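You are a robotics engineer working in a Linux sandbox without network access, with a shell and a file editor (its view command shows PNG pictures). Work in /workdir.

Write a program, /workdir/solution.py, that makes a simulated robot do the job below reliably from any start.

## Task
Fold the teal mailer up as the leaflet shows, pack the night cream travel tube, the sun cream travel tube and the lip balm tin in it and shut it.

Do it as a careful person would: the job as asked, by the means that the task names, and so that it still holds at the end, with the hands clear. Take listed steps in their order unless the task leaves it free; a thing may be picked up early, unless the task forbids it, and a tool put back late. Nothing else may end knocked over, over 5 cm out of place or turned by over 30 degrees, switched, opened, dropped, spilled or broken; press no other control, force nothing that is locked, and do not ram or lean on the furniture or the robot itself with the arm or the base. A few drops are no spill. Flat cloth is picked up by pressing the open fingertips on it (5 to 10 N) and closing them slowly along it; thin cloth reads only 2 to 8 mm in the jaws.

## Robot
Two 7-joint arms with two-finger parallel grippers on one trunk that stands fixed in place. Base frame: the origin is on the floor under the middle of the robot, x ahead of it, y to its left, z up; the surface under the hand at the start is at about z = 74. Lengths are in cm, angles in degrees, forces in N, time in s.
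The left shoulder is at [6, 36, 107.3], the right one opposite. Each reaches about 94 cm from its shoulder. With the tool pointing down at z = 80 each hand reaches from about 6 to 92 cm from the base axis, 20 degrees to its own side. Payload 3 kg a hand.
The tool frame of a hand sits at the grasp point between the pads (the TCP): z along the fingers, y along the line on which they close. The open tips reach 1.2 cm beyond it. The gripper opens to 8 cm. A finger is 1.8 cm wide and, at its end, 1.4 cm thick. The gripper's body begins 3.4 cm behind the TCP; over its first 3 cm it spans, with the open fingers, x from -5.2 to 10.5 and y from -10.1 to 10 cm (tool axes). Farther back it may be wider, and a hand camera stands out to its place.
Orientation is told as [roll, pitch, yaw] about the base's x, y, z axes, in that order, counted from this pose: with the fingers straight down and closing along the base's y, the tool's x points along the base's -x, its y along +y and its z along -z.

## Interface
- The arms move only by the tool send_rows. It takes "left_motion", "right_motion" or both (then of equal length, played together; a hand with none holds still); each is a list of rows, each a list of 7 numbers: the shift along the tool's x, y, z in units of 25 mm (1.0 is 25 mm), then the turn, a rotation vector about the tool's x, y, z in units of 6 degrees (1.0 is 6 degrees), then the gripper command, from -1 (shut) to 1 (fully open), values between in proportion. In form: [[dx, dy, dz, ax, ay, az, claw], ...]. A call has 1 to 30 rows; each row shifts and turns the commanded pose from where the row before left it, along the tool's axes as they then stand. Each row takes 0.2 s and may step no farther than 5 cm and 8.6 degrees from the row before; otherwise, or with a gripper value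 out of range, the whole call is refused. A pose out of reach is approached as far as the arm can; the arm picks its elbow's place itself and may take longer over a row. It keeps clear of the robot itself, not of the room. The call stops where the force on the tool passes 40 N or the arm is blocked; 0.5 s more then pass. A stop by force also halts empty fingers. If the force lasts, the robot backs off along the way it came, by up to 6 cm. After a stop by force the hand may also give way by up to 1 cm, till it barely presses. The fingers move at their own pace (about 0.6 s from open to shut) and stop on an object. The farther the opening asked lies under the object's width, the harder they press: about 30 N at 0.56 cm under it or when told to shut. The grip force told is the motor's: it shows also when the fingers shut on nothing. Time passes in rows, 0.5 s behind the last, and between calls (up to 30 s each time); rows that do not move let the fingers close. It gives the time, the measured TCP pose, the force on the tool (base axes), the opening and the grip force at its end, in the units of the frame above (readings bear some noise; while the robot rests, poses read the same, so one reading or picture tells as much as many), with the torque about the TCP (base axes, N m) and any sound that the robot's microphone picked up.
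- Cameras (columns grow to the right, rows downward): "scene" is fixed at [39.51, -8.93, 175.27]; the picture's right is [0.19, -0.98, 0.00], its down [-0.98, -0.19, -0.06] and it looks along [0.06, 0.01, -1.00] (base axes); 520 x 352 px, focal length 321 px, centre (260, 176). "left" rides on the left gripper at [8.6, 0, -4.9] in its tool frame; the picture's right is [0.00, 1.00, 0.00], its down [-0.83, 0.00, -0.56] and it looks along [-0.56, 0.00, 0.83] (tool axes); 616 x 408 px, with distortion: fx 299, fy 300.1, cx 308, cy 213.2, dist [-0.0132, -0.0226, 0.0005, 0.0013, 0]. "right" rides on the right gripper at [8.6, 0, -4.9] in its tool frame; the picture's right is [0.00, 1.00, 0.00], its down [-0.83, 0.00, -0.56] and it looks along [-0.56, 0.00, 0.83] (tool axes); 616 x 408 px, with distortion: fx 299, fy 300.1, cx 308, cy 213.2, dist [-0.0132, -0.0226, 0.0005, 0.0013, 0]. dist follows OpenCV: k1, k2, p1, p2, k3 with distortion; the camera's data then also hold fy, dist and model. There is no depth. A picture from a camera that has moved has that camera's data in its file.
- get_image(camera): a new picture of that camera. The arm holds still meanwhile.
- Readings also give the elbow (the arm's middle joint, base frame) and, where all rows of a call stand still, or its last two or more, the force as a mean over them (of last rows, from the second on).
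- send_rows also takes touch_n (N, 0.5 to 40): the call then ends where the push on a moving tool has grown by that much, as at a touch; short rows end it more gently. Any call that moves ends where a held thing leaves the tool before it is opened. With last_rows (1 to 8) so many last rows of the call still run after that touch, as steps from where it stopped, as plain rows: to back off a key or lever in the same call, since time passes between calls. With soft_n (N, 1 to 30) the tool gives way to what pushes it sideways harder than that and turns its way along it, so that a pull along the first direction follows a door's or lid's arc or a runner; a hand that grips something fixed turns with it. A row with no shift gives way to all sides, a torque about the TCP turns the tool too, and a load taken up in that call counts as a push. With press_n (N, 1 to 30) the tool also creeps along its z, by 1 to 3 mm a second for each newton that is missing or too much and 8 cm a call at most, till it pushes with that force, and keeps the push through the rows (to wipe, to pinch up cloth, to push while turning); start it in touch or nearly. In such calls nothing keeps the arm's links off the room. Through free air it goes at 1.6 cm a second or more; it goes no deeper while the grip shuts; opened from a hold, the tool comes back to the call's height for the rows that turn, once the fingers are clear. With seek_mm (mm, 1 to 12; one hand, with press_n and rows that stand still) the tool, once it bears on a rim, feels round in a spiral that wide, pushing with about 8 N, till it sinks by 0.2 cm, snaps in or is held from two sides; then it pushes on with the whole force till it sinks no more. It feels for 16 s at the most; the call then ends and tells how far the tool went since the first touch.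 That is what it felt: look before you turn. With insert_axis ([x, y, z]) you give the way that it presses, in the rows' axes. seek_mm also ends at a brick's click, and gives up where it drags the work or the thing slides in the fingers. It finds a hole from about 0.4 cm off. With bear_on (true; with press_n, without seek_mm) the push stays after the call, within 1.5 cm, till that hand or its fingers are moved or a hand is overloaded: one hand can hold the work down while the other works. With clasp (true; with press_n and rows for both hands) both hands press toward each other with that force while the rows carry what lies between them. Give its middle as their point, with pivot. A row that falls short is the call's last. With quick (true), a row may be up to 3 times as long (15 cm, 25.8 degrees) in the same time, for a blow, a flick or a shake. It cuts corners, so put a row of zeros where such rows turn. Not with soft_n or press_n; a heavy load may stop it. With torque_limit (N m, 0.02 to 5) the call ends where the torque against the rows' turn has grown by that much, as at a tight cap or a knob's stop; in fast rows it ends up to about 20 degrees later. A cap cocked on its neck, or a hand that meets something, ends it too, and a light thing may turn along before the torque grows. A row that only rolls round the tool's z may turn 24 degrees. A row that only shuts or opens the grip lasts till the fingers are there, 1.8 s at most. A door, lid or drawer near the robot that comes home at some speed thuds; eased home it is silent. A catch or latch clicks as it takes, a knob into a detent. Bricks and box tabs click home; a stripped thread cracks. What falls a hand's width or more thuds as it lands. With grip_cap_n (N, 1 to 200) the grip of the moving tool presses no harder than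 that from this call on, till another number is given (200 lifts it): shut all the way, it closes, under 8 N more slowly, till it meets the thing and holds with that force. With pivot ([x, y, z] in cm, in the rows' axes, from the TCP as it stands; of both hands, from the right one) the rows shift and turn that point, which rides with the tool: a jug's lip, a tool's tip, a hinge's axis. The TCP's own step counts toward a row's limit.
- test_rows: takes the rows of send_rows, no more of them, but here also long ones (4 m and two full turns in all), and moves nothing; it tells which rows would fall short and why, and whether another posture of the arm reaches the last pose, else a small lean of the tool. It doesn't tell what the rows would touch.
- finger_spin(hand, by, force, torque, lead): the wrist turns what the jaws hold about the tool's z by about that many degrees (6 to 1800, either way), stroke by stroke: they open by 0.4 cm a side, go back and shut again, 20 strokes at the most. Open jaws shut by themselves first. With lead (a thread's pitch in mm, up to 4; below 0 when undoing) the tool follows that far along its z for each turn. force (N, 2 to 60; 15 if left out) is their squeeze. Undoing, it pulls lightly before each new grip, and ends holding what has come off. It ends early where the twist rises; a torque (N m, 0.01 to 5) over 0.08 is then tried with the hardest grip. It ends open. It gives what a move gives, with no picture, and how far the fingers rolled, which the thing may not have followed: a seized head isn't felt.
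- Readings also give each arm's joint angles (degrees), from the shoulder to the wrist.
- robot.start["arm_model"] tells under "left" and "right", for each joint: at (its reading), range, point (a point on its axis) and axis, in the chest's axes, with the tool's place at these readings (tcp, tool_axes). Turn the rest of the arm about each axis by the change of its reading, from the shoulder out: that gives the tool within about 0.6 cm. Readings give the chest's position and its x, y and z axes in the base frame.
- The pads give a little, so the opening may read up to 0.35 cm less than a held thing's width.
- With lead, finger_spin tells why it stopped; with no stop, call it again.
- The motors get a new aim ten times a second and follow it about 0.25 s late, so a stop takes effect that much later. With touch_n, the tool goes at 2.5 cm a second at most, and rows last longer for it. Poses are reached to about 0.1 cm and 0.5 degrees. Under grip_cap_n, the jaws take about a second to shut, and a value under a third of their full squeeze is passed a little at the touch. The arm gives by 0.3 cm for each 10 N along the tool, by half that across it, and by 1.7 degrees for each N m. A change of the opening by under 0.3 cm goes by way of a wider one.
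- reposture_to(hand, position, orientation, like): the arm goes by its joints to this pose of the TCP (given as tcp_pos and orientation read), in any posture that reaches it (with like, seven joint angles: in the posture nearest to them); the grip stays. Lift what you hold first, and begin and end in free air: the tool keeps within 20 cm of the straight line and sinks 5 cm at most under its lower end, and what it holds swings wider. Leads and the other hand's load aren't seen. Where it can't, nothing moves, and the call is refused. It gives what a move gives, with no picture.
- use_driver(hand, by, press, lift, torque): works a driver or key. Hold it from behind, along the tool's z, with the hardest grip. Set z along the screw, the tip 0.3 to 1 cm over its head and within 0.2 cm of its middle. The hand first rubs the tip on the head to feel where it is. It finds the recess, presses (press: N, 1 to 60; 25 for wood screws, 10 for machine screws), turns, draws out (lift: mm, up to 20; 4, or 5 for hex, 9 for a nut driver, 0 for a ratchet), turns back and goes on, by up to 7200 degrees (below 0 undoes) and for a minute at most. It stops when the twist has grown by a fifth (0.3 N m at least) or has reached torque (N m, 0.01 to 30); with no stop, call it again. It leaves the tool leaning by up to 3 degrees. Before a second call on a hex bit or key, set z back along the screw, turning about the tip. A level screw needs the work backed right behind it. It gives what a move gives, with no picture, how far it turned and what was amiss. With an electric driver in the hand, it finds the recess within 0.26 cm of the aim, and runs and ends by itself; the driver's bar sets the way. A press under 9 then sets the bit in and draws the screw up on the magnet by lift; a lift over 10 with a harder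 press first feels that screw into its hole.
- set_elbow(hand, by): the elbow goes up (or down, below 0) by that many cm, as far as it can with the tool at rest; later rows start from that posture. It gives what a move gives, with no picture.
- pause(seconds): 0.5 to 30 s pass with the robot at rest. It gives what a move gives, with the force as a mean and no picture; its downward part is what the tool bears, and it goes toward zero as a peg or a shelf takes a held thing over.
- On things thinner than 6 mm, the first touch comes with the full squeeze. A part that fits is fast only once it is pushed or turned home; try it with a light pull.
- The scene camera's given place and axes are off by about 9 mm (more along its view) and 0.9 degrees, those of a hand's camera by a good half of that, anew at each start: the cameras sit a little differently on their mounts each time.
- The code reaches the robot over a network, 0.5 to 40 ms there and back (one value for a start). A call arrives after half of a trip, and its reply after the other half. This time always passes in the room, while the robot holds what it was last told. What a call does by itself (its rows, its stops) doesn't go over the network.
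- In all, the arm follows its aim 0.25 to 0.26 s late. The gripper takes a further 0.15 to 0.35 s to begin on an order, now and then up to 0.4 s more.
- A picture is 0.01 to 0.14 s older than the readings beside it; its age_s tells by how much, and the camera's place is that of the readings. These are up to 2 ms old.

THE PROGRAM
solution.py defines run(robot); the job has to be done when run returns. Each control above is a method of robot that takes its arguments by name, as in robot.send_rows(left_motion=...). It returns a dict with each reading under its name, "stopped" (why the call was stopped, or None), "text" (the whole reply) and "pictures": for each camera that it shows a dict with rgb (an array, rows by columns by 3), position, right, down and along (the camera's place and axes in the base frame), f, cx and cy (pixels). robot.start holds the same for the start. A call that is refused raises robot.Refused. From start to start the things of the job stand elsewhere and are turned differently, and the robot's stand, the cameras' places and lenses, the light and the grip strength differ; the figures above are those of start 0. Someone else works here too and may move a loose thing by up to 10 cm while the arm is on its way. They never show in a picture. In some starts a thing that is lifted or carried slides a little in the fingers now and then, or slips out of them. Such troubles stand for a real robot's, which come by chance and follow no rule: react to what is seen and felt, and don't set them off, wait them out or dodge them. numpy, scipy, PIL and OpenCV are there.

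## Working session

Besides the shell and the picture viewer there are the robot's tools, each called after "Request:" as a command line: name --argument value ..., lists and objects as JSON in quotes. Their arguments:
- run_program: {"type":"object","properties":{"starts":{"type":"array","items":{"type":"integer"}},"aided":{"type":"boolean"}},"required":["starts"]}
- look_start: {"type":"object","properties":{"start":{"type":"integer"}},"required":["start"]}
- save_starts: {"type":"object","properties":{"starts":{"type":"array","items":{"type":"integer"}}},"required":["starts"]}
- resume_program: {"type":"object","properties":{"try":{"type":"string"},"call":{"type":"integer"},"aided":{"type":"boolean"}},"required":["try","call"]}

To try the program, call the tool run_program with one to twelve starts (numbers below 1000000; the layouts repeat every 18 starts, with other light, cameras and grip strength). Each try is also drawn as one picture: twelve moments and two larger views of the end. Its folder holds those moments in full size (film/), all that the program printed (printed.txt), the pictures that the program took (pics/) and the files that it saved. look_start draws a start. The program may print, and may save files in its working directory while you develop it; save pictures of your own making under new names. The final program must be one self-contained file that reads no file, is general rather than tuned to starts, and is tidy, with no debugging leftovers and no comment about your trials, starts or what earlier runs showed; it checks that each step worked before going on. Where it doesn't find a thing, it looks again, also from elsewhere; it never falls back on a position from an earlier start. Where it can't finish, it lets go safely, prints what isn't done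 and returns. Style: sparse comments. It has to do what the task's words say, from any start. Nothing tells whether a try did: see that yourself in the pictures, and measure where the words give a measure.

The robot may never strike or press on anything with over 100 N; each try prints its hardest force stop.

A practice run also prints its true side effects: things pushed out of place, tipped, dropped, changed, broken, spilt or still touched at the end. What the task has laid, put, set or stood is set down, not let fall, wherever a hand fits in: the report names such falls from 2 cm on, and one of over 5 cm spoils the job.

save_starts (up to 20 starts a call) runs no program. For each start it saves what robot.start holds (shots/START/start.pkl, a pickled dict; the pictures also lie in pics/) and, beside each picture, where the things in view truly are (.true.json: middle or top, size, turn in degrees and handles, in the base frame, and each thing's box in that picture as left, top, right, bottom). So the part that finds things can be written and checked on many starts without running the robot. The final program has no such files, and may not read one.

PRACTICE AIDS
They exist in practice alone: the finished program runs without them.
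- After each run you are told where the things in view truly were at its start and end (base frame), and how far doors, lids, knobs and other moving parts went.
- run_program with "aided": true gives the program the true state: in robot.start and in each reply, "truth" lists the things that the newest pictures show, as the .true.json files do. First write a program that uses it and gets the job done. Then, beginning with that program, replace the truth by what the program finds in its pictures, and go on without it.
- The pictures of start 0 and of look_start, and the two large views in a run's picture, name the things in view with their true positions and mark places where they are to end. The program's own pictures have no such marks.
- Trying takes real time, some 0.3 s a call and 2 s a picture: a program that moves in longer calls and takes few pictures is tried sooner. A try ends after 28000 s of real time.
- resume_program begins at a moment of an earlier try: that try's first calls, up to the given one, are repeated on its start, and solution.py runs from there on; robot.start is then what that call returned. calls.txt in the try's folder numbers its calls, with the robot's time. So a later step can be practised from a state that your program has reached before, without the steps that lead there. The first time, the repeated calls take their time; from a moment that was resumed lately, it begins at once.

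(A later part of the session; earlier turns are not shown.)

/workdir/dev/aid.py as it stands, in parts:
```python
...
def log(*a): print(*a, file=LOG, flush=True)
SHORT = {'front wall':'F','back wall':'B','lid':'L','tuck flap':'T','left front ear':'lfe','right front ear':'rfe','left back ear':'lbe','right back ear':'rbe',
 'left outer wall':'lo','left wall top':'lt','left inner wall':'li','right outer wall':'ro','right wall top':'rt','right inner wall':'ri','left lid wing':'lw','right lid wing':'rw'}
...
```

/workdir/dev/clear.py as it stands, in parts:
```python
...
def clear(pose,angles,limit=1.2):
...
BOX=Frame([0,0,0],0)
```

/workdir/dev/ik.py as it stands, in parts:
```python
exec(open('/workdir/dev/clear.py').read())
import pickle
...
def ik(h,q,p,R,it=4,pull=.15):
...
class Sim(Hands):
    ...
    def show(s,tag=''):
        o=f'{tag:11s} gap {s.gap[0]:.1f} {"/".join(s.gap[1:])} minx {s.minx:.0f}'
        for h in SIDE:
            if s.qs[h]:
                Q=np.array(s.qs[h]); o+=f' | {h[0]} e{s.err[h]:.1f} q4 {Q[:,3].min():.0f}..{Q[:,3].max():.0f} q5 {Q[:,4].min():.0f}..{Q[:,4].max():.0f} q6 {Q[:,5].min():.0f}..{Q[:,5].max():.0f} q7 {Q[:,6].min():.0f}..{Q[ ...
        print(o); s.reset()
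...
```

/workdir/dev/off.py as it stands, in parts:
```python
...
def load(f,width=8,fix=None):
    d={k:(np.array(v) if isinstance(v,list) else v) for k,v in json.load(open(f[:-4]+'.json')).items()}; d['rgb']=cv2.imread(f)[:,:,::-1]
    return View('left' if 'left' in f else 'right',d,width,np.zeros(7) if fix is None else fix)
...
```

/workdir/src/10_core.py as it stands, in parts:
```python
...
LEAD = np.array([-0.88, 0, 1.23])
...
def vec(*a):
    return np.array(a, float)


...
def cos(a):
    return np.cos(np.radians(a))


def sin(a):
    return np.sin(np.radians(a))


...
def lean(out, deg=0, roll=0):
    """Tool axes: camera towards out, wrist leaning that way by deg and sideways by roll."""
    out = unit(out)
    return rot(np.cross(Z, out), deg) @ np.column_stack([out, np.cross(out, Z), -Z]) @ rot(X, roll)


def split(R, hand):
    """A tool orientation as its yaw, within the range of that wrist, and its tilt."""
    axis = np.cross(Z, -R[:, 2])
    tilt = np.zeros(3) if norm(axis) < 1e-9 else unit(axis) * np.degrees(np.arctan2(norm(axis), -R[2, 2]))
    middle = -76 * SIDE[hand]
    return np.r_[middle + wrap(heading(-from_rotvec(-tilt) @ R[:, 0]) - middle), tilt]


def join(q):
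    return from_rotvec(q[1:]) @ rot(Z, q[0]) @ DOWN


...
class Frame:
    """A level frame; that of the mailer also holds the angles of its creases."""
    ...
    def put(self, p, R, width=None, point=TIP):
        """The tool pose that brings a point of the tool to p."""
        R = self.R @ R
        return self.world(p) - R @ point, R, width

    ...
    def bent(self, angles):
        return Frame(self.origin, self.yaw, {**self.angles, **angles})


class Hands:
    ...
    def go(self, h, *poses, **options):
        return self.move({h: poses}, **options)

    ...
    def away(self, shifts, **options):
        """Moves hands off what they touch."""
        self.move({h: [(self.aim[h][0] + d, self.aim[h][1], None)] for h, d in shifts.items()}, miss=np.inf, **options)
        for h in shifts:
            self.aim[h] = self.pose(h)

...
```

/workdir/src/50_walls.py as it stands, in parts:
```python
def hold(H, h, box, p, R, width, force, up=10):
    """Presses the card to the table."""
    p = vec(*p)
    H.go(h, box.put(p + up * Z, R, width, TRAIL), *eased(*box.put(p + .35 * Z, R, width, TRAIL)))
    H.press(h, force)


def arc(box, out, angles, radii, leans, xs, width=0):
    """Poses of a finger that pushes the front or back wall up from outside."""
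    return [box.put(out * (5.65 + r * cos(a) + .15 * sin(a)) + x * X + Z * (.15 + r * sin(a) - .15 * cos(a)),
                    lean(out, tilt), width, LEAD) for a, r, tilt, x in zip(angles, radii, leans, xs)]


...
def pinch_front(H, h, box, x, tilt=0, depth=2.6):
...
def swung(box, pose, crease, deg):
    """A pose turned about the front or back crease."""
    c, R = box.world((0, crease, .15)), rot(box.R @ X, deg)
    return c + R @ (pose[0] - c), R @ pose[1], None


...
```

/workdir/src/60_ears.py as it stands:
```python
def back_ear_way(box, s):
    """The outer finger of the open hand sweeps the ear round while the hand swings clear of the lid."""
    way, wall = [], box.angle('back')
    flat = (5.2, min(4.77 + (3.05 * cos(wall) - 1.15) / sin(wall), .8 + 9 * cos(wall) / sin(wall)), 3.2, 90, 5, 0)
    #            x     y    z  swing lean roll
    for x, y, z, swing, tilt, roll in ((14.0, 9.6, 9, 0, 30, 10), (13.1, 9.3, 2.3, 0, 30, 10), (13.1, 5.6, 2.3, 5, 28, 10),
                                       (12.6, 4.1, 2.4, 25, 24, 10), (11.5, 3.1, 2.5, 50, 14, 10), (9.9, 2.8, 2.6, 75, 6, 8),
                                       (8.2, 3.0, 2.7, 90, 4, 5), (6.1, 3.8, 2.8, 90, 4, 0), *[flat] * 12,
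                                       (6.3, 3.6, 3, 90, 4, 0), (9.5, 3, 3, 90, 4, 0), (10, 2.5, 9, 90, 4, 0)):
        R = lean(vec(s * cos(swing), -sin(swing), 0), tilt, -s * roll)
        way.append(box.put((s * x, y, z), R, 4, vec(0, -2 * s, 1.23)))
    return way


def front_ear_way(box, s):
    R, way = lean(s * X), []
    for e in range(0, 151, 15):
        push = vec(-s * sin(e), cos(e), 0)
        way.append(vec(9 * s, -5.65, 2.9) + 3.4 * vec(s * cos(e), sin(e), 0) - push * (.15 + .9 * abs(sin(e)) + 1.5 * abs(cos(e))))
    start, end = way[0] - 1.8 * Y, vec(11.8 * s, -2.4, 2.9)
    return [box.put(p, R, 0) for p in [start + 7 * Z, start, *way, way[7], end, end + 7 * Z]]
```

```bash
cd /workdir && cat > /tmp/t6.py <<'E'
exec(open('/workdir/dev/ik.py').read())
import sys
def st(*a): pass
def fb(H,box,s,lt,pt=0,tilt=33):
    pinch_front(H,'left',box,0,pt,2.6)
    flat=H.aim['left']
    H.go('left',*[swung(box,flat,-5.65,a) for a in (12,24,37)])
    H.show('  tip')
    H.go('right', *[box.put((0, y, z), lean(Y, t), 0, LEAD) for y, z, t in ((28.5, 12, 20), (28.5, 1.5, tilt), (25.9, 1.5, tilt))])
    H.go('left',swung(box,flat,-5.65,16)); H.away({'left':10*Z})
    hold(H,'left',box,(s*14.8,-1.5,.3),lean(s*X,lt),3.5,14,up=14)
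    H.show('  under')
    a = np.arange(8, 137, 8.)
    H.go('right',*arc(box, Y, a, np.interp(a, [0, 25, 85, 120], [20.2, 20, 19.5, 18]),np.interp(a, [0, 45, 85, 136], [tilt, 35, 35, 22]), -s*2+0*a))
    H.show('  arc')
for x,y,yaw,s,lt in eval(sys.argv[1]):
    print(x,y,yaw,s,lt)
    H=Sim(min(max(x-6,46),62),y); fb(H,Frame((x,y,74),yaw),s,lt)
E
python3 /tmp/t6.py "[(x,0,yaw,s,28) for x in (48,54.5) for yaw in (-140,-160,180) for s in (1,-1)]"
```

```text
48 0 -140 1 28
  tip       gap 21.4 l6/blk minx 20 | l e3.3 q4 136..154 q5 -12..1 q6 -32..52 q7 -104..-78
  under     gap 10.2 l6/elb minx 8 | l e0.0 q4 123..151 q5 -35..6 q6 -31..47 q7 -107..119 | r e0.0 q4 89..143 q5 1..28 q6 51..63 q7 -142..-81
  arc       gap 7.5 l6/body minx 9 | r e0.0 q4 90..121 q5 28..36 q6 41..68 q7 -140..-113
48 0 -140 -1 28
  tip       gap 21.4 l6/blk minx 20 | l e3.3 q4 136..154 q5 -12..1 q6 -32..52 q7 -104..-78
  under     gap 19.5 body/l5 minx 20 | l e0.0 q4 106..151 q5 -5..28 q6 -31..62 q7 -142..-102 | r e0.0 q4 89..143 q5 1..28 q6 51..63 q7 -142..-81
  arc       gap 0.7 l5/body minx 32 | r e0.0 q4 99..129 q5 29..36 q6 38..66 q7 -143..-115
48 0 -160 1 28
  tip       gap 22.3 l6/blk minx 23 | l e0.0 q4 135..149 q5 -8..11 q6 -26..52 q7 -145..-80
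  under     gap 19.6 body/fore minx 8 | l e0.0 q4 138..149 q5 -48..18 q6 -19..37 q7 -141..119 | r e0.0 q4 119..145 q5 2..45 q6 44..52 q7 -145..-81
  arc       gap 7.4 l6/body minx 8 | r e0.0 q4 117..127 q5 36..46 q6 33..54 q7 -141..-98
48 0 -160 -1 28
  tip       gap 22.3 l6/blk minx 23 | l e0.0 q4 135..149 q5 -8..11 q6 -26..52 q7 -145..-80
  under     gap 19.3 body/l5 minx 25 | l e0.0 q4 87..148 q5 -3..18 q6 -19..75 q7 -148..-135 | r e0.0 q4 119..145 q5 2..45 q6 44..52 q7 -145..-81
  arc       gap 0.6 l5/body minx 31 | r e0.0 q4 125..134 q5 39..48 q6 29..52 q7 -145..-99
48 0 180 1 28
  tip       gap 22.7 l6/blk minx 26 | l e0.0 q4 132..147 q5 -3..27 q6 -2..53 q7 -195..-81
  under     gap 20.8 body/body minx 8 | l e0.3 q4 137..153 q5 -72..29 q6 -11..24 q7 -189..119 | r e0.0 q4 141..152 q5 3..74 q6 32..50 q7 -154..-80
  arc       gap 7.1 l6/l5 minx 8 | r e0.0 q4 123..144 q5 39..70 q6 24..40 q7 -149..-82
48 0 180 -1 28
  tip       gap 22.7 l6/blk minx 26 | l e0.0 q4 132..147 q5 -3..27 q6 -2..53 q7 -195..-81
  under     gap 18.5 l5/l5 minx 28 | l e0.0 q4 68..140 q5 11..29 q6 1..87 q7 -189..-155 | r e0.0 q4 141..152 q5 3..74 q6 32..50 q7 -154..-80
  arc       gap -0.8 fin/l6 minx 30 | r e0.0 q4 129..151 q5 42..75 q6 21..39 q7 -154..-82
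54.5 0 -140 1 28
  tip       gap 21.4 l5/l5 minx 26 | l e1.7 q4 126..144 q5 -16..3 q6 -25..52 q7 -113..-80
  under     gap 7.1 l6/elb minx 14 | l e0.0 q4 117..142 q5 -34..2 q6 -24..48 q7 -109..119 | r e0.0 q4 66..139 q5 1..25 q6 52..73 q7 -137..-82
  arc       gap 7.5 l6/body minx 15 | r e0.0 q4 66..109 q5 25..33 q6 47..76 q7 -135..-113
54.5 0 -140 -1 28
  tip       gap 21.4 l5/l5 minx 26 | l e1.7 q4 126..144 q5 -16..3 q6 -25..52 q7 -113..-80
  under     gap 19.8 body/l5 minx 26 | l e0.0 q4 89..142 q5 -10..24 q6 -24..68 q7 -138..-103 | r e0.0 q4 66..139 q5 1..25 q6 52..73 q7 -137..-82
  arc       gap 0.8 l5/body minx 38 | r e0.0 q4 79..118 q5 26..33 q6 44..72 q7 -139..-115
54.5 0 -160 1 28
  tip       gap 22.2 l5/l5 minx 28 | l e0.0 q4 124..142 q5 -3..14 q6 -16..52 q7 -158..-81
  under     gap 18.2 body/fore minx 14 | l e0.0 q4 131..140 q5 -51..19 q6 -10..36 q7 -154..119 | r e0.0 q4 105..140 q5 2..39 q6 47..52 q7 -138..-82
  arc       gap 7.5 l6/body minx 14 | r e0.0 q4 103..114 q5 33..42 q6 38..58 q7 -135..-98
54.5 0 -160 -1 28
  tip       gap 22.2 l5/l5 minx 28 | l e0.0 q4 124..142 q5 -3..14 q6 -16..52 q7 -158..-81
  under     gap 19.8 body/l5 minx 28 | l e0.0 q4 64..138 q5 8..19 q6 -10..85 q7 -154..-143 | r e0.0 q4 105..140 q5 2..39 q6 47..52 q7 -138..-82
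  arc       gap 0.6 l5/body minx 37 | r e0.0 q4 112..123 q5 35..44 q6 35..56 q7 -139..-99
54.5 0 180 1 28
  tip       gap 22.0 l5/blk minx 31 | l e0.0 q4 121..142 q5 -3..35 q6 9..53 q7 -201..-82
  under     gap 20.8 body/body minx 15 | l e0.0 q4 126..146 q5 -78..34 q6 -11..28 q7 -195..119 | r e0.0 q4 131..144 q5 3..64 q6 34..50 q7 -145..-80
  arc       gap 6.9 l6/l5 minx 15 | r e0.0 q4 112..132 q5 36..61 q6 30..43 q7 -141..-81
54.5 0 180 -1 28
  tip       gap 22.0 l5/blk minx 31 | l e0.0 q4 121..142 q5 -3..35 q6 9..53 q7 -201..-82
  under     gap 19.3 body/l5 minx 32 | l e1.2 q4 12..129 q5 1..34 q6 11..108 q7 -195..-153 | r e0.0 q4 131..144 q5 3..64 q6 34..50 q7 -145..-80
  arc       gap -3.5 fin/l7 minx 36 | r e0.0 q4 119..139 q5 38..65 q6 26..41 q7 -145..-82
```

```bash
cd /workdir && dev/L 053 3 '^\[(1[5-9][0-9]|2[0-4][0-9])\]' 260; cat dev/t_probe.py; ls dev; cat dev/off.py
```

```text
## 053_start3 279 582.3 s get_image
[156] look [54.1 -0.3] -90.3 fit0.99 mis0.012 err[0.1 0.] -0.3 rbe=78/81 rfe=76/75 F=69/nan B=43/nan
[160] hold l:[-4.9 -5.6 2.8] f[2.8 -1.5 11.6] w0.3 M[54.2, -0.2, 74.2],-90.0,0 F=90 B=46 lfe=75 rfe=75 lbe=80 rbe=81
[166] lifted l:[-5. -5.5 2.9] f[-1.1 2.3 6.4] w0.3 r:[10.7 -1.5 10.2] f[0.7 -1.1 1.] w0.0 M[54.5, 0.1, 74.2],-89.0,0 F=89 B=48 lfe=75 rfe=88 lbe=80 rbe=81 ro=74 rt=19 ri=8
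[174] look [54.2 -0.1] -90.1 fit0.98 mis0.009 err[0.2 0.1] -0.1 ro=35/30 F=69/nan B=47/nan
[178] hold r:[-0.1 -5.6 3.1] f[1.7 -1.6 10.4] w0.3 M[54.3, -0.2, 74.1],-90.0,0 F=89 B=47 lfe=75 rfe=81 lbe=80 rbe=81 ro=24 rt=9
[181] touch l:[-8. 3.2 6.8] f[-0.9 0.5 6.7] w6.8 M[54.3, -0.1, 74.1],-90.0,0 F=90 B=46 lfe=75 rfe=82 lbe=80 ro=24
[186] braced l:[-7.9 -0. 6.2] f[-2.1 -4.4 16.8] w6.7 r:[-0.2 -5.6 3.1] f[-0.6 0.4 6.5] w0.3 M[54.3, -0.1, 74.1],-90.0,0 F=90 B=78 lfe=74 rfe=82 lbe=83 rbe=81
[191] raised l:[-7.9 -0. 6.2] f[-0.7 -4.1 14.1] w6.7 r:[10.3 -1.4 10.1] f[1.4 0.1 0.] w0.0 M[54.4, -0.2, 74.3],-90.0,1 lfe=74 rfe=88 lbe=84 rbe=88 ro=83 rt=14 ri=4
[192] rolled l:[-7.8 -0.1 6.2] f[-0.6 -3.9 13.7] w6.7 r:[7.4 -1.4 2.1] f[-1.3 0.1 1.3] w4.0 M[54.4, -0.1, 74.1],-91.0,0 F=85 lfe=77 rfe=90 lbe=85 rbe=93 ro=90 rt=69 ri=72
[194] pinched l:[-7.8 0. 6.2] f[-0.3 -2.2 14.2] w6.7 r:[8.5 -1.4 1.9] f[-3.1 2.3 -0.2] w0.9 M[54.6, 0.3, 74.1],-91.0,0 F=84 lfe=88 rfe=90 lbe=92 rbe=90 ro=90 rt=69 ri=111
[196] seated l:[-7.8 0. 6.2] f[-0.7 -2.3 13.4] w6.7 r:[8.4 -1.3 1.4] f[-0.1 -3.9 10.9] w2.0 M[54.6, 0.3, 74.1],-91.0,0 F=84 lfe=88 rfe=89 lbe=92 rbe=90 ro=90 rt=72 ri=100
[203] look [54.6 0.1] -90.0 fit0.95 mis0.011 err[0.2 0.1] 0.0 F=68/nan B=54/nan rbe=88/81 rfe=89/75 ro=79/50 rt=106/38 ri=90/62 lbe=87/80 lfe=78/75
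[207] hold r:[4.9 -5.5 3.4] f[-3.2 0.2 9.8] w0.3 M[54.8, -0.5, 74.2],-90.0,0 F=89 B=54 lfe=75 rfe=86 lbe=80 rbe=89 ro=55 rt=35 ri=73
[213] lifted l:[-10.4 -1.5 10.3] f[1. -0.4 -0.1] w0.0 r:[5. -5.6 3.4] f[0.2 0.5 8.2] w0.3 M[54.7, -0.5, 74.1],-90.0,0 F=89 lfe=75 rfe=86 lbe=80 rbe=89 lo=3 lt=5 li=-2 ro=54 rt=37 ri=71
[214] rolled l:[-7.6 -1.4 1.9] f[-0.4 -0.4 -0.8] w4.0 r:[5. -5.6 3.4] f[-0.1 1.2 7.7] w0.3 M[54.7, -0.5, 74.1],-90.0,0 F=89 lfe=78 rfe=86 lbe=80 rbe=89 lo=3 lt=5 ro=54 rt=37 ri=71
[216] pinched l:[-8.6 -1.4 1.9] f[2.8 -0.5 2.6] w0.2 r:[4.9 -5.6 3.4] f[-1.7 0.5 8.9] w0.3 M[54.7, -0.4, 74.1],-90.0,0 F=90 lfe=89 rfe=87 lbe=80 rbe=89 lo=3 lt=5 ro=54 rt=37 ri=71
[218] seated l:[-8.5 -1.4 0.6] f[-0.6 -2.8 14.4] w2.0 r:[4.9 -5.5 3.4] f[-2.3 2.2 7.7] w0.3 M[54.6, -0.4, 74.1],-90.0,0 F=90 lfe=81 rfe=87 lbe=80 rbe=89 lo=3 lt=5 ro=54 rt=37 ri=71
[226] look [54.7 -0.5] -89.3 fit0.94 mis0.009 err[0.2 0.1] 0.7 F=68/nan B=53/nan lbe=87/80 lfe=79/75 lo=3/nan lt=2/5 li=1/-2 rbe=88/81 rfe=89/75
[230] hold r:[4.9 -5.4 3.5] f[-1.1 2.3 7.] w0.3 M[55.0, -1.1, 74.2],-89.0,0 F=89 B=53 lfe=75 rfe=86 lbe=80 rbe=88 lo=3 ro=55 rt=34 ri=72
[236] lifted l:[-10.9 -1.5 10.1] f[-0.6 0. 0.] w0.0 r:[4.9 -5.4 3.5] f[-0.2 0. 8.2] w0.3 M[55.0, -1.1, 74.2],-90.0,0 F=89 lfe=75 rfe=86 lbe=80 rbe=87 lo=3 lt=5 ro=54 rt=36 ri=70
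[237] rolled l:[-8. -1.5 1.9] f[-0.6 0. 0.4] w4.0 r:[4.9 -5.4 3.5] f[0.9 -1. 11.2] w0.3 M[55.0, -1.0, 74.1],-89.0,0 F=89 lfe=75 rfe=86 lbe=80 rbe=87 lo=3 lt=5 ro=54 rt=36 ri=70
[239] pinched l:[-8.8 -1.6 1.7] f[6.9 -0.9 -0.4] w0.3 r:[4.6 -5.4 3.5] f[-4.3 0.1 9.3] w0.3 M[55.0, -0.8, 74.2],-90.0,0 F=89 lfe=88 rfe=86 lbe=80 rbe=87 lo=3 lt=5 ro=54 rt=36 ri=70
[241] seated l:[-8.8 -1.5 0.6] f[-0.3 -2.2 13.8] w2.0 r:[4.7 -5.3 3.5] f[-3.2 2.4 7.8] w0.3 M[54.9, -0.9, 74.1],-89.0,0 F=90 lfe=79 rfe=87 lbe=80 rbe=87 lo=3 lt=5 ro=54 rt=36 ri=70
[249] look [55.1 -0.9] -88.9 fit0.93 mis0.011 err[0.2 0.1] 0.1 F=69/nan B=53/nan lbe=85/80 lfe=79/75 lo=4/nan lt=1/5 li=0/-1 rbe=88/81 rfe=89/75
def fine(H):
    mv=Hands.move
    def move(self,ways,step=3.0,turn=7.0,**o):
        S=self.plan(ways,step,turn); n=len(next(iter(S.values())))
        for i in range(0,n,5):
            mv(self,{h:S[h][i:i+5] for h in ways},step=4.9,turn=8.5,miss=99)
            g=gap(self); H.low=min(H.low,(round(g[0],1),g[1],g[2],self.n))
            if max(norm(self.pose(h)[0]-S[h][i:i+5][-1][0]) for h in ways)>.6: log('  CUT',i,n); return True
        return True
    Hands.move=move; Hands.press=lambda *a,**k: None
def q(H): return ' '.join(str(np.round(H.read[h+'_joint angles']).astype(int).tolist()).replace(' ','') for h in SIDE)
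def st(H,tag='',M=None,*a): log(f'[{H.n}]',tag,'low',H.low,q(H)); H.low=(99,)
def run(robot):
    J=Job(robot); H=J.H; H.low=(99,); fine(H); J.snap=lambda h: None
    for e in (30.5,35.5,40.5,45.5):
        log('== edge',e)
        try:
            if e<36:
                J.pictures(46,26,30,90,0); fold_front(H,Frame((e+8.6,0,80),-90))
            y=np.interp(e,[30,46],[8,2]); J.pictures(max(46,e+10),26,30,90,0,y-2); st(H,'look')
            fold_back(H,Frame((e+17.5,y,80),140)); st(H,'end')
        except Trouble as t: log('!!',t)
L
aid.py
b
base.py
cal1.py
carry.py
clear.py
common.py
fix.pkl
ik.py
l
lib.py
m
off.py
plan.py
sol_lid.py
src_ctx5
t.py
t1.py
t_lid_end.py
t_probe.py
tabs.pkl
import glob,json,pickle,time,os,sys
for f in sorted(glob.glob('/workdir/src/*.py')): exec(open(f).read())
np.set_printoptions(precision=2, suppress=True, linewidth=200)
def log(*a): print(*a)
def load(f,width=8,fix=None):
    d={k:(np.array(v) if isinstance(v,list) else v) for k,v in json.load(open(f[:-4]+'.json')).items()}; d['rgb']=cv2.imread(f)[:,:,::-1]
    return View('left' if 'left' in f else 'right',d,width,np.zeros(7) if fix is None else fix)
def overlay(v,box=None,k=1):
    im=np.uint8(v.data['rgb'][:,:,::-1]).copy(); im[v.free==0]//=2
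    im=cv2.resize(im,None,fx=k,fy=k,interpolation=cv2.INTER_CUBIC)
    if box is not None:
        for P in spots(box,CORNERS,v.pose()[0]): cv2.polylines(im,[np.int32(np.clip(((v.project(P)+.5)*k-.5),-3000,3000)*16)],True,(0,0,255),1,cv2.LINE_AA,4)
    return im[::-1,::-1]
def sheet(ims,c=3,W=1600):
    ims=list(ims)
    while len(ims)%c: ims.append(np.zeros_like(ims[0]))
    o=np.vstack([np.hstack(ims[i:i+c]) for i in range(0,len(ims),c)])
    if o.shape[1]>W: o=cv2.resize(o,None,fx=W/o.shape[1],fy=W/o.shape[1],interpolation=cv2.INTER_AREA)
    cv2.imwrite('/workdir/pics/m.png',o)
def truth(k):
    T={}
    for f in glob.glob(f'/workdir/shots/{k}/pics/*.true.json'):
        t=json.load(open(f)); t=t.get('things',t) if isinstance(t,dict) else t
        for x in t: T[x['name']]=x
    return T
```

```bash
cd /workdir && cat > /tmp/t7.py <<'E'
exec(open('/workdir/dev/clear.py').read())
for B in (55,65,75):
  print('B',B)
  s=1; wall=B
  flat = (5.2, min(4.77 + (3.05 * cos(wall) - 1.15) / sin(wall), .8 + 9 * cos(wall) / sin(wall)), 3.2, 90, 5, 0)
  for x, y, z, swing, tilt, roll in ((14.0, 9.6, 9, 0, 30, 10), (13.1, 9.3, 2.3, 0, 30, 10), (13.1, 5.6, 2.3, 5, 28, 10),
                                       (12.6, 4.1, 2.4, 25, 24, 10), (11.5, 3.1, 2.5, 50, 14, 10), (9.9, 2.8, 2.6, 75, 6, 8),
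                                       (8.2, 3.0, 2.7, 90, 4, 5), (6.1, 3.8, 2.8, 90, 4, 0), flat):
    R = lean(vec(s * cos(swing), -sin(swing), 0), tilt, -s * roll)
    A={'back':B,'front':90,('back ear',1):180}
    f=lambda t:' '.join(w for w in t.split() if 'back ear' not in w and 'ear+1' not in w and not w.endswith('/back'))
    print((x,round(y,1),z,swing),'open:',f(clear(BOX.put((x,y,z),R,4,vec(0,-2,1.23)),A)),'| closed:',f(clear(BOX.put((x,y,z),R,0,vec(0,1.4,1.23)),A)))
E
python3 /tmp/t7.py
```

```text
B 55
(14.0, 9.6, 9, 0) open: f-1/wing+1:0.8 | closed: f-1/wing+1:0.3 f+1/wing+1:0.8
(13.1, 9.3, 2.3, 0) open: body/wing+1:0.2 | closed: blk/wing+1:-1.6 body/wing+1:0.2 cam/table:0.9
(13.1, 5.6, 2.3, 5) open: body/wing+1:0.5 | closed: body/wing+1:0.5
(12.6, 4.1, 2.4, 25) open:  | closed: 
(11.5, 3.1, 2.5, 50) open:  | closed: 
(9.9, 2.8, 2.6, 75) open:  | closed: 
(8.2, 3.0, 2.7, 90) open:  | closed: 
(6.1, 3.8, 2.8, 90) open:  | closed: 
(5.2, np.float64(5.5), 3.2, 90) open: f-1/back:1.0 f+1/back:1.0 | closed: f-1/back:1.0 f+1/back:1.0
B 65
(14.0, 9.6, 9, 0) open: f-1/wing+1:0.4 | closed: f+1/wing+1:0.4 f-1/wing+1:0.9
(13.1, 9.3, 2.3, 0) open: blk/wing+1:-1.3 body/wing+1:0.7 | closed: blk/wing+1:-1.4 body/wing+1:0.6 cam/table:0.9
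(13.1, 5.6, 2.3, 5) open: body/wing+1:0.8 | closed: blk/wing+1:-1.2 body/wing+1:0.8
(12.6, 4.1, 2.4, 25) open:  | closed: blk/wing+1:0.6
(11.5, 3.1, 2.5, 50) open:  | closed: blk/wing+1:0.7
(9.9, 2.8, 2.6, 75) open:  | closed: blk/wing+1:1.0
(8.2, 3.0, 2.7, 90) open:  | closed: 
(6.1, 3.8, 2.8, 90) open: blk/lid:0.8 | closed: blk/lid:0.8 blk/wing+1:0.8
(5.2, np.float64(4.9), 3.2, 90) open: blk/lid:-4.3 f-1/back:1.0 f+1/back:1.0 | closed: blk/lid:-3.3 blk/wing+1:-0.2 f-1/back:1.0 f+1/back:1.0
B 75
(14.0, 9.6, 9, 0) open:  | closed: 
(13.1, 9.3, 2.3, 0) open: blk/wing+1:-1.0 body/wing+1:1.0 | closed: cam/table:0.9 body/wing+1:1.0
(13.1, 5.6, 2.3, 5) open: body/wing+1:0.9 | closed: blk/wing+1:-1.1 body/wing+1:1.0
(12.6, 4.1, 2.4, 25) open:  | closed: blk/wing+1:-0.7
(11.5, 3.1, 2.5, 50) open:  | closed: blk/wing+1:-0.7
(9.9, 2.8, 2.6, 75) open: blk/wing+1:0.4 blk/lid:0.7 | closed: blk/wing+1:-1.3 blk/lid:1.0
(8.2, 3.0, 2.7, 90) open: blk/lid:-3.3 blk/wing+1:-0.3 | closed: blk/wing+1:-1.6 blk/lid:0.1
(6.1, 3.8, 2.8, 90) open: blk/lid:-5.4 body/lid:0.8 body/wing+1:0.8 | closed: blk/lid:-2.4 blk/wing+1:-1.1 body/lid:0.8 body/wing+1:0.8
(5.2, np.float64(3.2), 3.2, 90) open: blk/lid:-3.8 | closed: blk/lid:-3.3 blk/wing+1:-0.2
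```

```bash
cd /workdir && python3 - <<'E'
import re
p='src/60_ears.py'; s=open(p).read()
old=s[s.index("    flat = (5.2"):s.index("    return way\n")]
new='''    flat = (5.3, min(4.77 + (3.05 * cos(wall) - 1.15) / sin(wall), 1.3 + 9 * cos(wall) / sin(wall)), 3.2, 90, 8, 18, 2.6)
    for x, y, z, swing, tilt, roll, width in (
            (14.2, 9.6, 9, 0, 30, 6, 4), (13.3, 9.3, 2.3, 0, 30, 6, 4), (13.2, 5.6, 2.3, 5, 28, 8, 4), (12.6, 4.1, 2.4, 25, 24, 10, 4),
            (11.5, 3.1, 2.5, 50, 14, 10, 4), (9.9, 2.8, 2.6, 75, 6, 10, 2.6), (8.2, 3.0, 2.7, 90, 5, 13, 2.6), (6.1, 3.8, 2.8, 90, 6, 18, 2.6),
            *[flat] * 12, (6.3, 3.6, 3, 90, 6, 18, 2.6), (9.5, 3, 3, 90, 5, 10, 2.6), (10, 2.5, 9, 90, 4, 5, 2.6)):
        R = lean(vec(s * cos(swing), -sin(swing), 0), tilt, -s * roll)
        way.append(box.put((s * x, y, z), R, width, vec(0, -s * width / 2, 1.23)))
'''
open(p,'w').write(s.replace(old,new))
E
cat > /tmp/t7.py <<'E'
exec(open('/workdir/dev/ik.py').read())
for B in (56,63,70):
  print('B',B)
  A={'back':B,'front':90,('back ear',1):180}
  f=lambda t:' '.join(w for w in t.split() if 'back ear' not in w and 'ear+1' not in w and '/back:' not in w)
  W=back_ear_way(BOX.bent(A),1)
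  for i in list(range(9))+[20,21,22]: print('  ',i,f(clear(W[i],A)),end=';')
  print()
  box=Frame((54,0,74),-90,A)
  for x,t in((5,25),(5.5,28)):
    H=Sim(48,0); pinch_front(H,'left',box,-x,t); H.go('right',*back_ear_way(box,1)); H.show(f'{x} {t}')
    H.go('right',*front_ear_way(box,1)); H.show('front')
E
python3 /tmp/t7.py
cat > /tmp/t6.py <<'E'
exec(open('/workdir/dev/ik.py').read())
import sys
def st(*a): pass
def fb(H,box,tilt=33):
    R=lean(X); H.go('left',box.put((0,-6.7,10),R,5),box.put((0,-5.65,3),R,5))
    flat=H.aim['left']
    H.go('left',*[swung(box,flat,-5.65,a) for a in (12,24,35)])
    H.show('  tip')
    H.go('right', *[box.put((4.5, y, z), lean(Y, t), 0, LEAD) for y, z, t in ((28.5, 12, 20), (28.5, 2, tilt), (25.9, 2, tilt))])
    H.go('left',swung(box,flat,-5.65,16)); H.away({'left':10*Z})
    hold(H,'left',box,(14.8,-1.5,.3),lean(X,33),3.5,14,up=14)
    H.show('  under')
    a = np.arange(8, 137, 8.)
    H.go('right',*arc(box, Y, a, np.interp(a, [0, 25, 85, 120], [20.2, 20, 19.5, 18]),np.interp(a, [0, 45, 85, 136], [tilt, 35, 35, 22]), np.interp(a,[50,115],[4.5,0])))
    H.show('  arc')
for x,y,yaw in eval(sys.argv[1]):
    print(x,y,yaw)
    H=Sim(min(max(x-6,46),62),y); fb(H,Frame((x,y,74),yaw))
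E
python3 /tmp/t6.py "[(x,8,yaw) for x in (52,62.5) for yaw in (-150,-165,180)]"
```

```text
B 56
   0 f-1/wing+1:0.8;   1 body/wing+1:0.4;   2 body/wing+1:0.6;   3 ;   4 ;   5 ;   6 ;   7 cam/front:0.9;   8 cam/front:0.8 f-1/back;   20 cam/front:1.1;   21 ;   22 ;
5 25        gap -3.4 l5/l5 minx 29 | l e0.0 q4 131..146 q5 3..72 q6 17..51 q7 -123..-76 | r e0.0 q4 113..142 q5 4..62 q6 16..51 q7 -117..11
front       gap -0.8 l5/l5 minx 23 | r e0.0 q4 128..146 q5 -1..20 q6 15..29 q7 -62..6
5.5 28      gap -2.8 l5/l5 minx 31 | l e0.0 q4 131..147 q5 3..79 q6 20..51 q7 -130..-77 | r e0.0 q4 113..142 q5 4..62 q6 16..51 q7 -117..11
front       gap 0.7 l5/l5 minx 23 | r e0.0 q4 128..146 q5 -1..20 q6 15..29 q7 -62..6
B 63
   0 f-1/wing+1:0.6;   1 blk/wing+1:0.4 body/wing+1:0.7;   2 body/wing+1:0.8;   3 ;   4 ;   5 ;   6 ;   7 cam/front:0.9 blk/wing+1:1.1 blk/lid:1.1;   8 blk/lid:0.5 cam/front:0.8 f-1/back blk/wing+1:0.9 body/wing+1:1.0;   20 cam/front:1.1;   21 ;   22 ;
5 25        gap -3.7 l5/l5 minx 29 | l e0.0 q4 131..146 q5 3..72 q6 17..51 q7 -123..-76 | r e0.0 q4 113..142 q5 4..62 q6 15..51 q7 -117..11
front       gap -0.8 l5/l5 minx 23 | r e0.0 q4 128..146 q5 -1..20 q6 15..29 q7 -62..6
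5.5 28      gap -3.0 l5/l5 minx 31 | l e0.0 q4 131..147 q5 3..79 q6 20..51 q7 -130..-77 | r e0.0 q4 113..142 q5 4..62 q6 15..51 q7 -117..11
front       gap 0.7 l5/l5 minx 23 | r e0.0 q4 128..146 q5 -1..20 q6 15..29 q7 -62..6
B 70
   0 f-1/wing+1:0.8;   1 blk/wing+1:-1.0 body/wing+1:1.0;   2 body/wing+1:1.0;   3 ;   4 ;   5 blk/wing+1:0.9;   6 blk/wing+1:0.7 blk/lid:0.9;   7 blk/wing+1:-0.0 blk/lid:0.1 cam/front:0.9 body/wing+1:1.2;   8 blk/lid:-3.0 blk/wing+1:0.5 body/wing+1:0.6 cam/front:0.8 f-1/back body/lid:0.9;   20 blk/wing+1:0.3 blk/lid:0.4 cam/front:1.1;   21 blk/wing+1:0.9 blk/lid:1.1;   22 ;
5 25        gap -3.9 l5/l5 minx 29 | l e0.0 q4 131..146 q5 3..72 q6 17..51 q7 -123..-76 | r e0.0 q4 113..142 q5 4..62 q6 15..51 q7 -117..11
front       gap -0.8 l5/l5 minx 23 | r e0.0 q4 128..146 q5 -1..20 q6 15..29 q7 -62..6
5.5 28      gap -3.1 l5/l5 minx 31 | l e0.0 q4 131..147 q5 3..79 q6 20..51 q7 -130..-77 | r e0.0 q4 113..142 q5 4..62 q6 15..51 q7 -117..11
front       gap 0.7 l5/l5 minx 23 | r e0.0 q4 128..146 q5 -1..20 q6 15..29 q7 -62..6
52 8 -150
  tip       gap 20.0 l5/blk minx 26 | l e0.0 q4 138..152 q5 -9..9 q6 -26..54 q7 -78..60
  under     gap 18.0 body/fore minx 9 | l e0.0 q4 140..151 q5 -51..17 q6 -19..35 q7 40..119 | r e0.0 q4 104..140 q5 2..37 q6 47..53 q7 -139..-72
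  arc       gap 7.4 l6/body minx 9 | r e0.0 q4 107..115 q5 32..41 q6 41..58 q7 -138..-99
52 8 -165
  tip       gap 19.9 l5/blk minx 28 | l e0.0 q4 136..149 q5 -3..19 q6 -9..53 q7 -78..44
  under     gap 18.3 body/l5 minx 8 | l e0.4 q4 142..154 q5 -65..27 q6 -6..29 q7 8..119 | r e0.0 q4 125..142 q5 3..55 q6 39..51 q7 -143..-72
  arc       gap 7.3 l6/body minx 8 | r e0.0 q4 108..131 q5 34..55 q6 34..46 q7 -141..-86
52 8 180
  tip       gap 19.6 l5/blk minx 29 | l e0.0 q4 134..148 q5 -3..38 q6 10..53 q7 -78..28
  under     gap 18.9 body/l5 minx 1 | l e0.1 q4 136..159 q5 -81..38 q6 -33..27 q7 -24..118 | r e0.0 q4 140..151 q5 4..82 q6 28..49 q7 -151..-70
  arc       gap 6.9 l6/l5 minx 1 | r e0.0 q4 108..145 q5 35..81 q6 28..34 q7 -149..-73
62.5 8 -150
  tip       gap 18.6 l5/blk minx 33 | l e0.0 q4 118..134 q5 -0..21 q6 -12..54 q7 -80..52
  under     gap 15.7 body/fore minx 19 | l e0.0 q4 127..135 q5 -52..22 q6 -6..36 q7 19..119 | r e0.0 q4 73..121 q5 3..29 q6 54..65 q7 -130..-77
  arc       gap 7.3 l6/body minx 19 | r e0.0 q4 78..89 q5 28..36 q6 52..67 q7 -130..-99
62.5 8 -165
  tip       gap 18.6 l5/blk minx 35 | l e0.0 q4 116..130 q5 -0..37 q6 6..54 q7 -79..36
  under     gap 17.6 body/l5 minx 18 | l e0.0 q4 122..141 q5 -67..37 q6 -3..28 q7 -9..119 | r e0.0 q4 104..123 q5 4..42 q6 45..53 q7 -131..-76
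  arc       gap 7.3 l6/body minx 18 | r e0.0 q4 86..110 q5 30..44 q6 45..53 q7 -130..-86
62.5 8 180
  tip       gap 18.3 l5/blk minx 36 | l e0.0 q4 113..130 q5 -0..40 q6 23..54 q7 -79..21
  under     gap 17.8 body/l5 minx 16 | l e0.0 q4 116..151 q5 -43..37 q6 -24..36 q7 -22..83 | r e0.0 q4 124..131 q5 4..62 q6 32..51 q7 -136..-74
  arc       gap 7.6 blk/body minx 16 | r e0.0 q4 87..127 q5 31..63 q6 32..39 q7 -134..-72
```

```bash
cd /workdir && cat > /tmp/t6.py <<'E'
exec(open('/workdir/dev/ik.py').read())
import sys
def st(*a): pass
def fb(H,box,tilt=30):
    pinch_front(H,'left',box,-5,28,2.4)
    flat=H.aim['left']
    H.go('left',*[swung(box,(flat[0]+a/12*Z,flat[1]),-5.65,a) for a in (12,24,33)])
    H.show('  tip')
    H.go('right', *[box.put((-3.5, y, z), lean(Y, t), 0, LEAD) for y, z, t in ((28.5, 12, 20), (28.5, 2, tilt), (25.9, 2, tilt))])
    H.go('left',swung(box,flat,-5.65,16)); H.away({'left':10*Z})
    hold(H,'left',box,(-15,-1.5,.3),lean(-X,33),3.5,14,up=14)
    H.show('  under')
    a = np.arange(8, 137, 8.)
    H.go('right',*arc(box, Y, a, np.interp(a, [0, 25, 85, 120], [20.2, 20, 19.5, 18]),np.interp(a, [0, 45, 85, 136], [tilt, 32, 32, 22]), np.interp(a,[45,115],[-3.5,4])))
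    H.show('  arc')
for x,y,yaw in eval(sys.argv[1]):
    print(x,y,yaw)
    H=Sim(min(max(x-6,46),62),y); fb(H,Frame((x,y,74),yaw))
E
python3 /tmp/t6.py "[(x,y,yaw) for x in (49,55) for y,yaw in ((0,-125),(0,-135),(5,-145))]"
python3 - <<'E'
import json,glob
for k in range(18):
    T={}
    for f in glob.glob(f'/workdir/shots/{k}/pics/*.true.json'):
        t=json.load(open(f)); t=t.get('things',t) if isinstance(t,dict) else t
        for x in t: T[x['name']]=x
    for n,x in T.items():
        if 'leaf' in n: print(k,n,{a:x[a] for a in x if a in('centre','size','yaw','top')})
    if k==0: print([n for n in T if 'teal' not in n])
E
```

```text
49 0 -125
  tip       gap 23.6 l5/blk minx 33 | l e0.0 q4 129..147 q5 3..110 q6 26..53 q7 -206..-80
  under     gap 18.3 body/l5 minx 33 | l e0.0 q4 114..141 q5 40..102 q6 33..61 q7 -195..-135 | r e0.0 q4 28..142 q5 1..22 q6 53..91 q7 -140..-80
  arc       gap 4.8 l5/body minx 33 | r e0.0 q4 53..131 q5 22..29 q6 44..82 q7 -139..-128
49 0 -135
  tip       gap 23.5 l5/blk minx 33 | l e0.0 q4 125..146 q5 3..91 q6 31..54 q7 -204..-81
  under     gap 18.6 body/l5 minx 36 | l e0.0 q4 105..137 q5 34..83 q6 32..67 q7 -193..-138 | r e0.0 q4 69..142 q5 1..23 q6 52..71 q7 -137..-81
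  arc       gap 4.8 l5/body minx 32 | r e0.0 q4 76..131 q5 23..33 q6 40..72 q7 -137..-120
49 5 -145
  tip       gap 22.7 l5/blk minx 35 | l e0.0 q4 123..147 q5 1..72 q6 39..55 q7 -203..-88
  under     gap 19.1 body/l5 minx 38 | l e0.0 q4 98..135 q5 27..66 q6 39..74 q7 -194..-145 | r e0.0 q4 87..141 q5 2..29 q6 50..59 q7 -133..-75
  arc       gap 4.6 l5/body minx 31 | r e0.0 q4 91..126 q5 30..37 q6 36..62 q7 -133..-107
55 0 -125
  tip       gap 24.2 l5/blk minx 34 | l e0.0 q4 119..141 q5 3..98 q6 26..53 q7 -202..-81
  under     gap 18.2 l5/fin minx 34 | l e0.0 q4 100..131 q5 37..88 q6 28..65 q7 -189..-132 | r e11.1 q4 39..137 q5 0..43 q6 54..87 q7 -146..-82
  arc       gap 4.9 l5/body minx 38 | r e9.8 q4 29..121 q5 0..43 q6 49..97 q7 -144..-127
55 0 -135
  tip       gap 24.3 l5/blk minx 36 | l e0.0 q4 113..140 q5 3..81 q6 32..54 q7 -197..-82
  under     gap 19.4 body/l5 minx 35 | l e0.0 q4 89..128 q5 32..73 q6 33..73 q7 -186..-136 | r e0.5 q4 27..137 q5 1..17 q6 54..89 q7 -131..-82
  arc       gap 4.9 l5/body minx 38 | r e0.0 q4 44..121 q5 16..30 q6 45..82 q7 -131..-120
55 5 -145
  tip       gap 23.6 l5/blk minx 38 | l e0.0 q4 111..141 q5 2..64 q6 41..58 q7 -196..-89
  under     gap 19.6 body/body minx 41 | l e0.0 q4 81..125 q5 26..58 q6 42..81 q7 -188..-143 | r e0.0 q4 65..135 q5 2..25 q6 52..68 q7 -129..-76
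  arc       gap 4.8 l5/body minx 36 | r e0.0 q4 71..116 q5 26..34 q6 41..69 q7 -129..-108
['night cream travel tube', 'sun cream travel tube', 'lip balm tin']
```

```bash
cd /workdir && python3 - <<'E'
import cv2,glob,numpy as np
ims=[cv2.imread(glob.glob(f'shots/{k}/pics/*scene.png')[0]) for k in (0,7,3,10,2,5)]
cv2.imwrite('pics/m.png',np.vstack([np.hstack(ims[:3]),np.hstack(ims[3:])]))
E
```

```text
(no output)
```

View /workdir/pics/m.png

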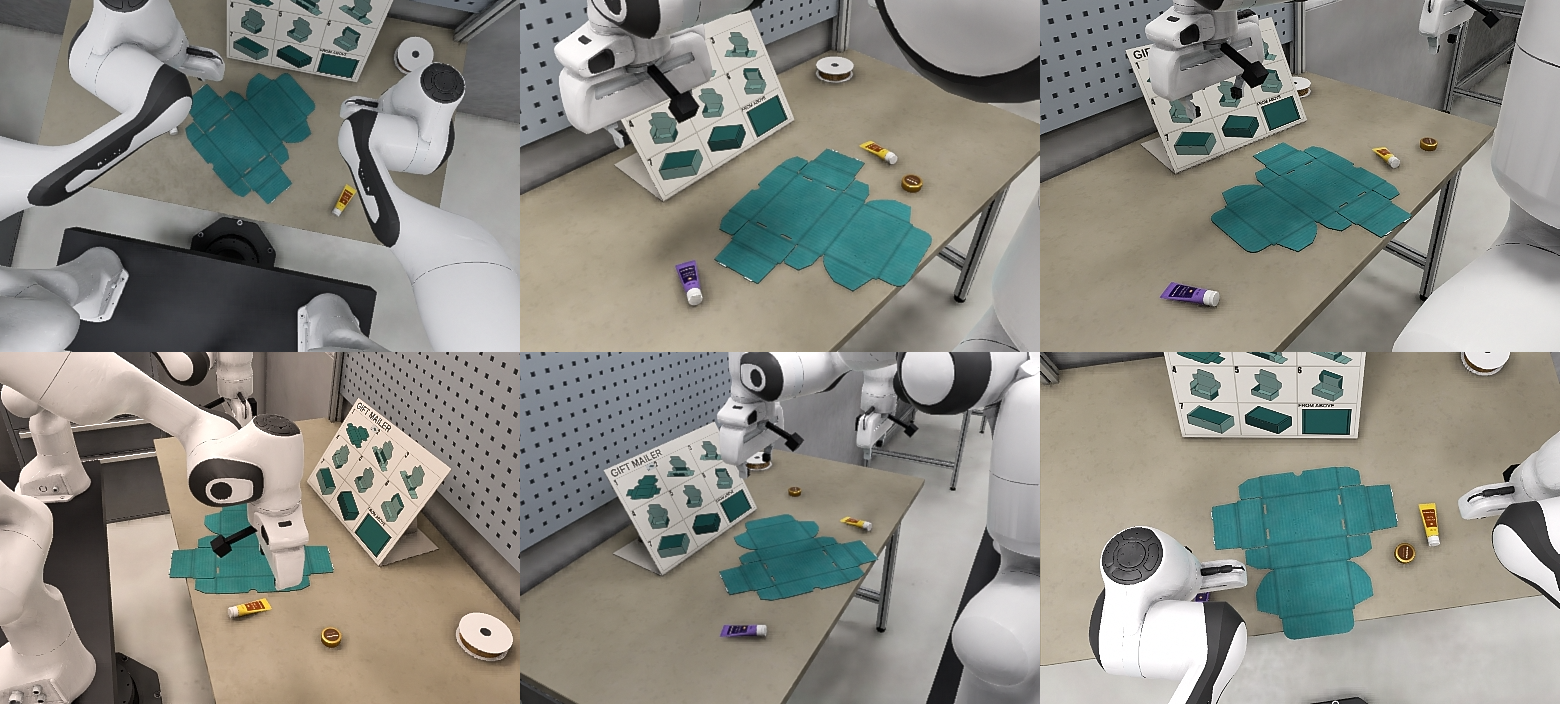

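```bash
cd /workdir && python3 /tmp/t6.py "[(x,y,yaw) for x in (44.5,55) for y,yaw in ((3,-150),(3,-160),(8,-155),(-2,-155))]"
```

```text
44.5 3 -150
  tip       gap 21.9 l5/blk minx 36 | l e0.0 q4 128..147 q5 1..73 q6 38..55 q7 -205..-85
  under     gap 18.5 body/l5 minx 37 | l e0.0 q4 103..139 q5 27..67 q6 39..72 q7 -196..-146 | r e0.0 q4 107..143 q5 2..36 q6 47..52 q7 -138..-78
  arc       gap 4.5 l5/body minx 26 | r e0.0 q4 110..136 q5 36..42 q6 30..55 q7 -138..-105
44.5 3 -160
  tip       gap 20.9 l5/blk minx 33 | l e0.0 q4 122..146 q5 1..60 q6 44..56 q7 -203..-85
  under     gap 18.3 body/l5 minx 38 | l e0.0 q4 95..133 q5 22..55 q6 44..78 q7 -195..-150 | r e0.0 q4 120..144 q5 3..45 q6 41..51 q7 -140..-78
  arc       gap 4.4 l5/body minx 25 | r e0.0 q4 122..138 q5 42..47 q6 25..49 q7 -139..-96
44.5 8 -155
  tip       gap 20.9 l5/blk minx 36 | l e0.0 q4 129..148 q5 -0..62 q6 42..55 q7 -207..-91
  under     gap 18.6 l5/l5 minx 38 | l e0.0 q4 103..139 q5 22..57 q6 43..75 q7 -198..-151 | r e0.0 q4 112..140 q5 3..42 q6 42..52 q7 -136..-72
  arc       gap 4.3 l5/body minx 25 | r e0.0 q4 114..131 q5 39..45 q6 28..50 q7 -134..-95
44.5 -2 -155
  tip       gap 22.0 l5/blk minx 32 | l e0.0 q4 120..144 q5 2..69 q6 39..55 q7 -201..-79
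  under     gap 18.1 body/l5 minx 32 | l e0.0 q4 94..133 q5 27..63 q6 40..76 q7 -192..-145 | r e0.0 q4 114..145 q5 2..38 q6 46..52 q7 -142..-84
  arc       gap 4.6 l5/body minx 26 | r e0.0 q4 117..142 q5 38..45 q6 28..54 q7 -141..-106
55 3 -150
  tip       gap 23.5 l5/blk minx 38 | l e0.0 q4 106..140 q5 2..59 q6 44..60 q7 -194..-86
  under     gap 19.5 body/l5 minx 39 | l e0.0 q4 73..121 q5 24..54 q6 44..85 q7 -186..-143 | r e0.0 q4 78..137 q5 2..28 q6 51..62 q7 -130..-79
  arc       gap 4.8 l5/body minx 36 | r e0.0 q4 82..119 q5 29..36 q6 38..65 q7 -130..-105
55 3 -160
  tip       gap 22.8 l5/blk minx 40 | l e0.0 q4 100..140 q5 1..48 q6 51..65 q7 -194..-86
  under     gap 19.5 body/l5 minx 40 | l e0.0 q4 57..114 q5 20..44 q6 51..93 q7 -186..-147 | r e0.0 q4 97..137 q5 2..35 q6 48..52 q7 -131..-78
  arc       gap 3.7 fin/body minx 35 | r e0.0 q4 99..121 q5 35..41 q6 34..56 q7 -130..-97
55 8 -155
  tip       gap 22.8 l5/blk minx 39 | l e0.0 q4 107..141 q5 1..50 q6 49..63 q7 -196..-92
  under     gap 19.6 body/body minx 41 | l e0.0 q4 71..119 q5 20..46 q6 50..88 q7 -189..-149 | r e0.0 q4 86..134 q5 2..32 q6 49..55 q7 -127..-73
  arc       gap 4.3 fin/body minx 35 | r e0.0 q4 89..114 q5 33..39 q6 37..59 q7 -126..-96
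55 -2 -155
  tip       gap 23.6 l5/blk minx 39 | l e0.0 q4 98..138 q5 2..55 q6 45..63 q7 -191..-80
  under     gap 19.1 body/l5 minx 39 | l e0.0 q4 58..115 q5 23..50 q6 46..90 q7 -183..-141 | r e0.0 q4 88..139 q5 2..30 q6 50..58 q7 -133..-84
  arc       gap 4.8 fin/body minx 36 | r e0.0 q4 92..126 q5 31..37 q6 36..62 q7 -133..-106
```

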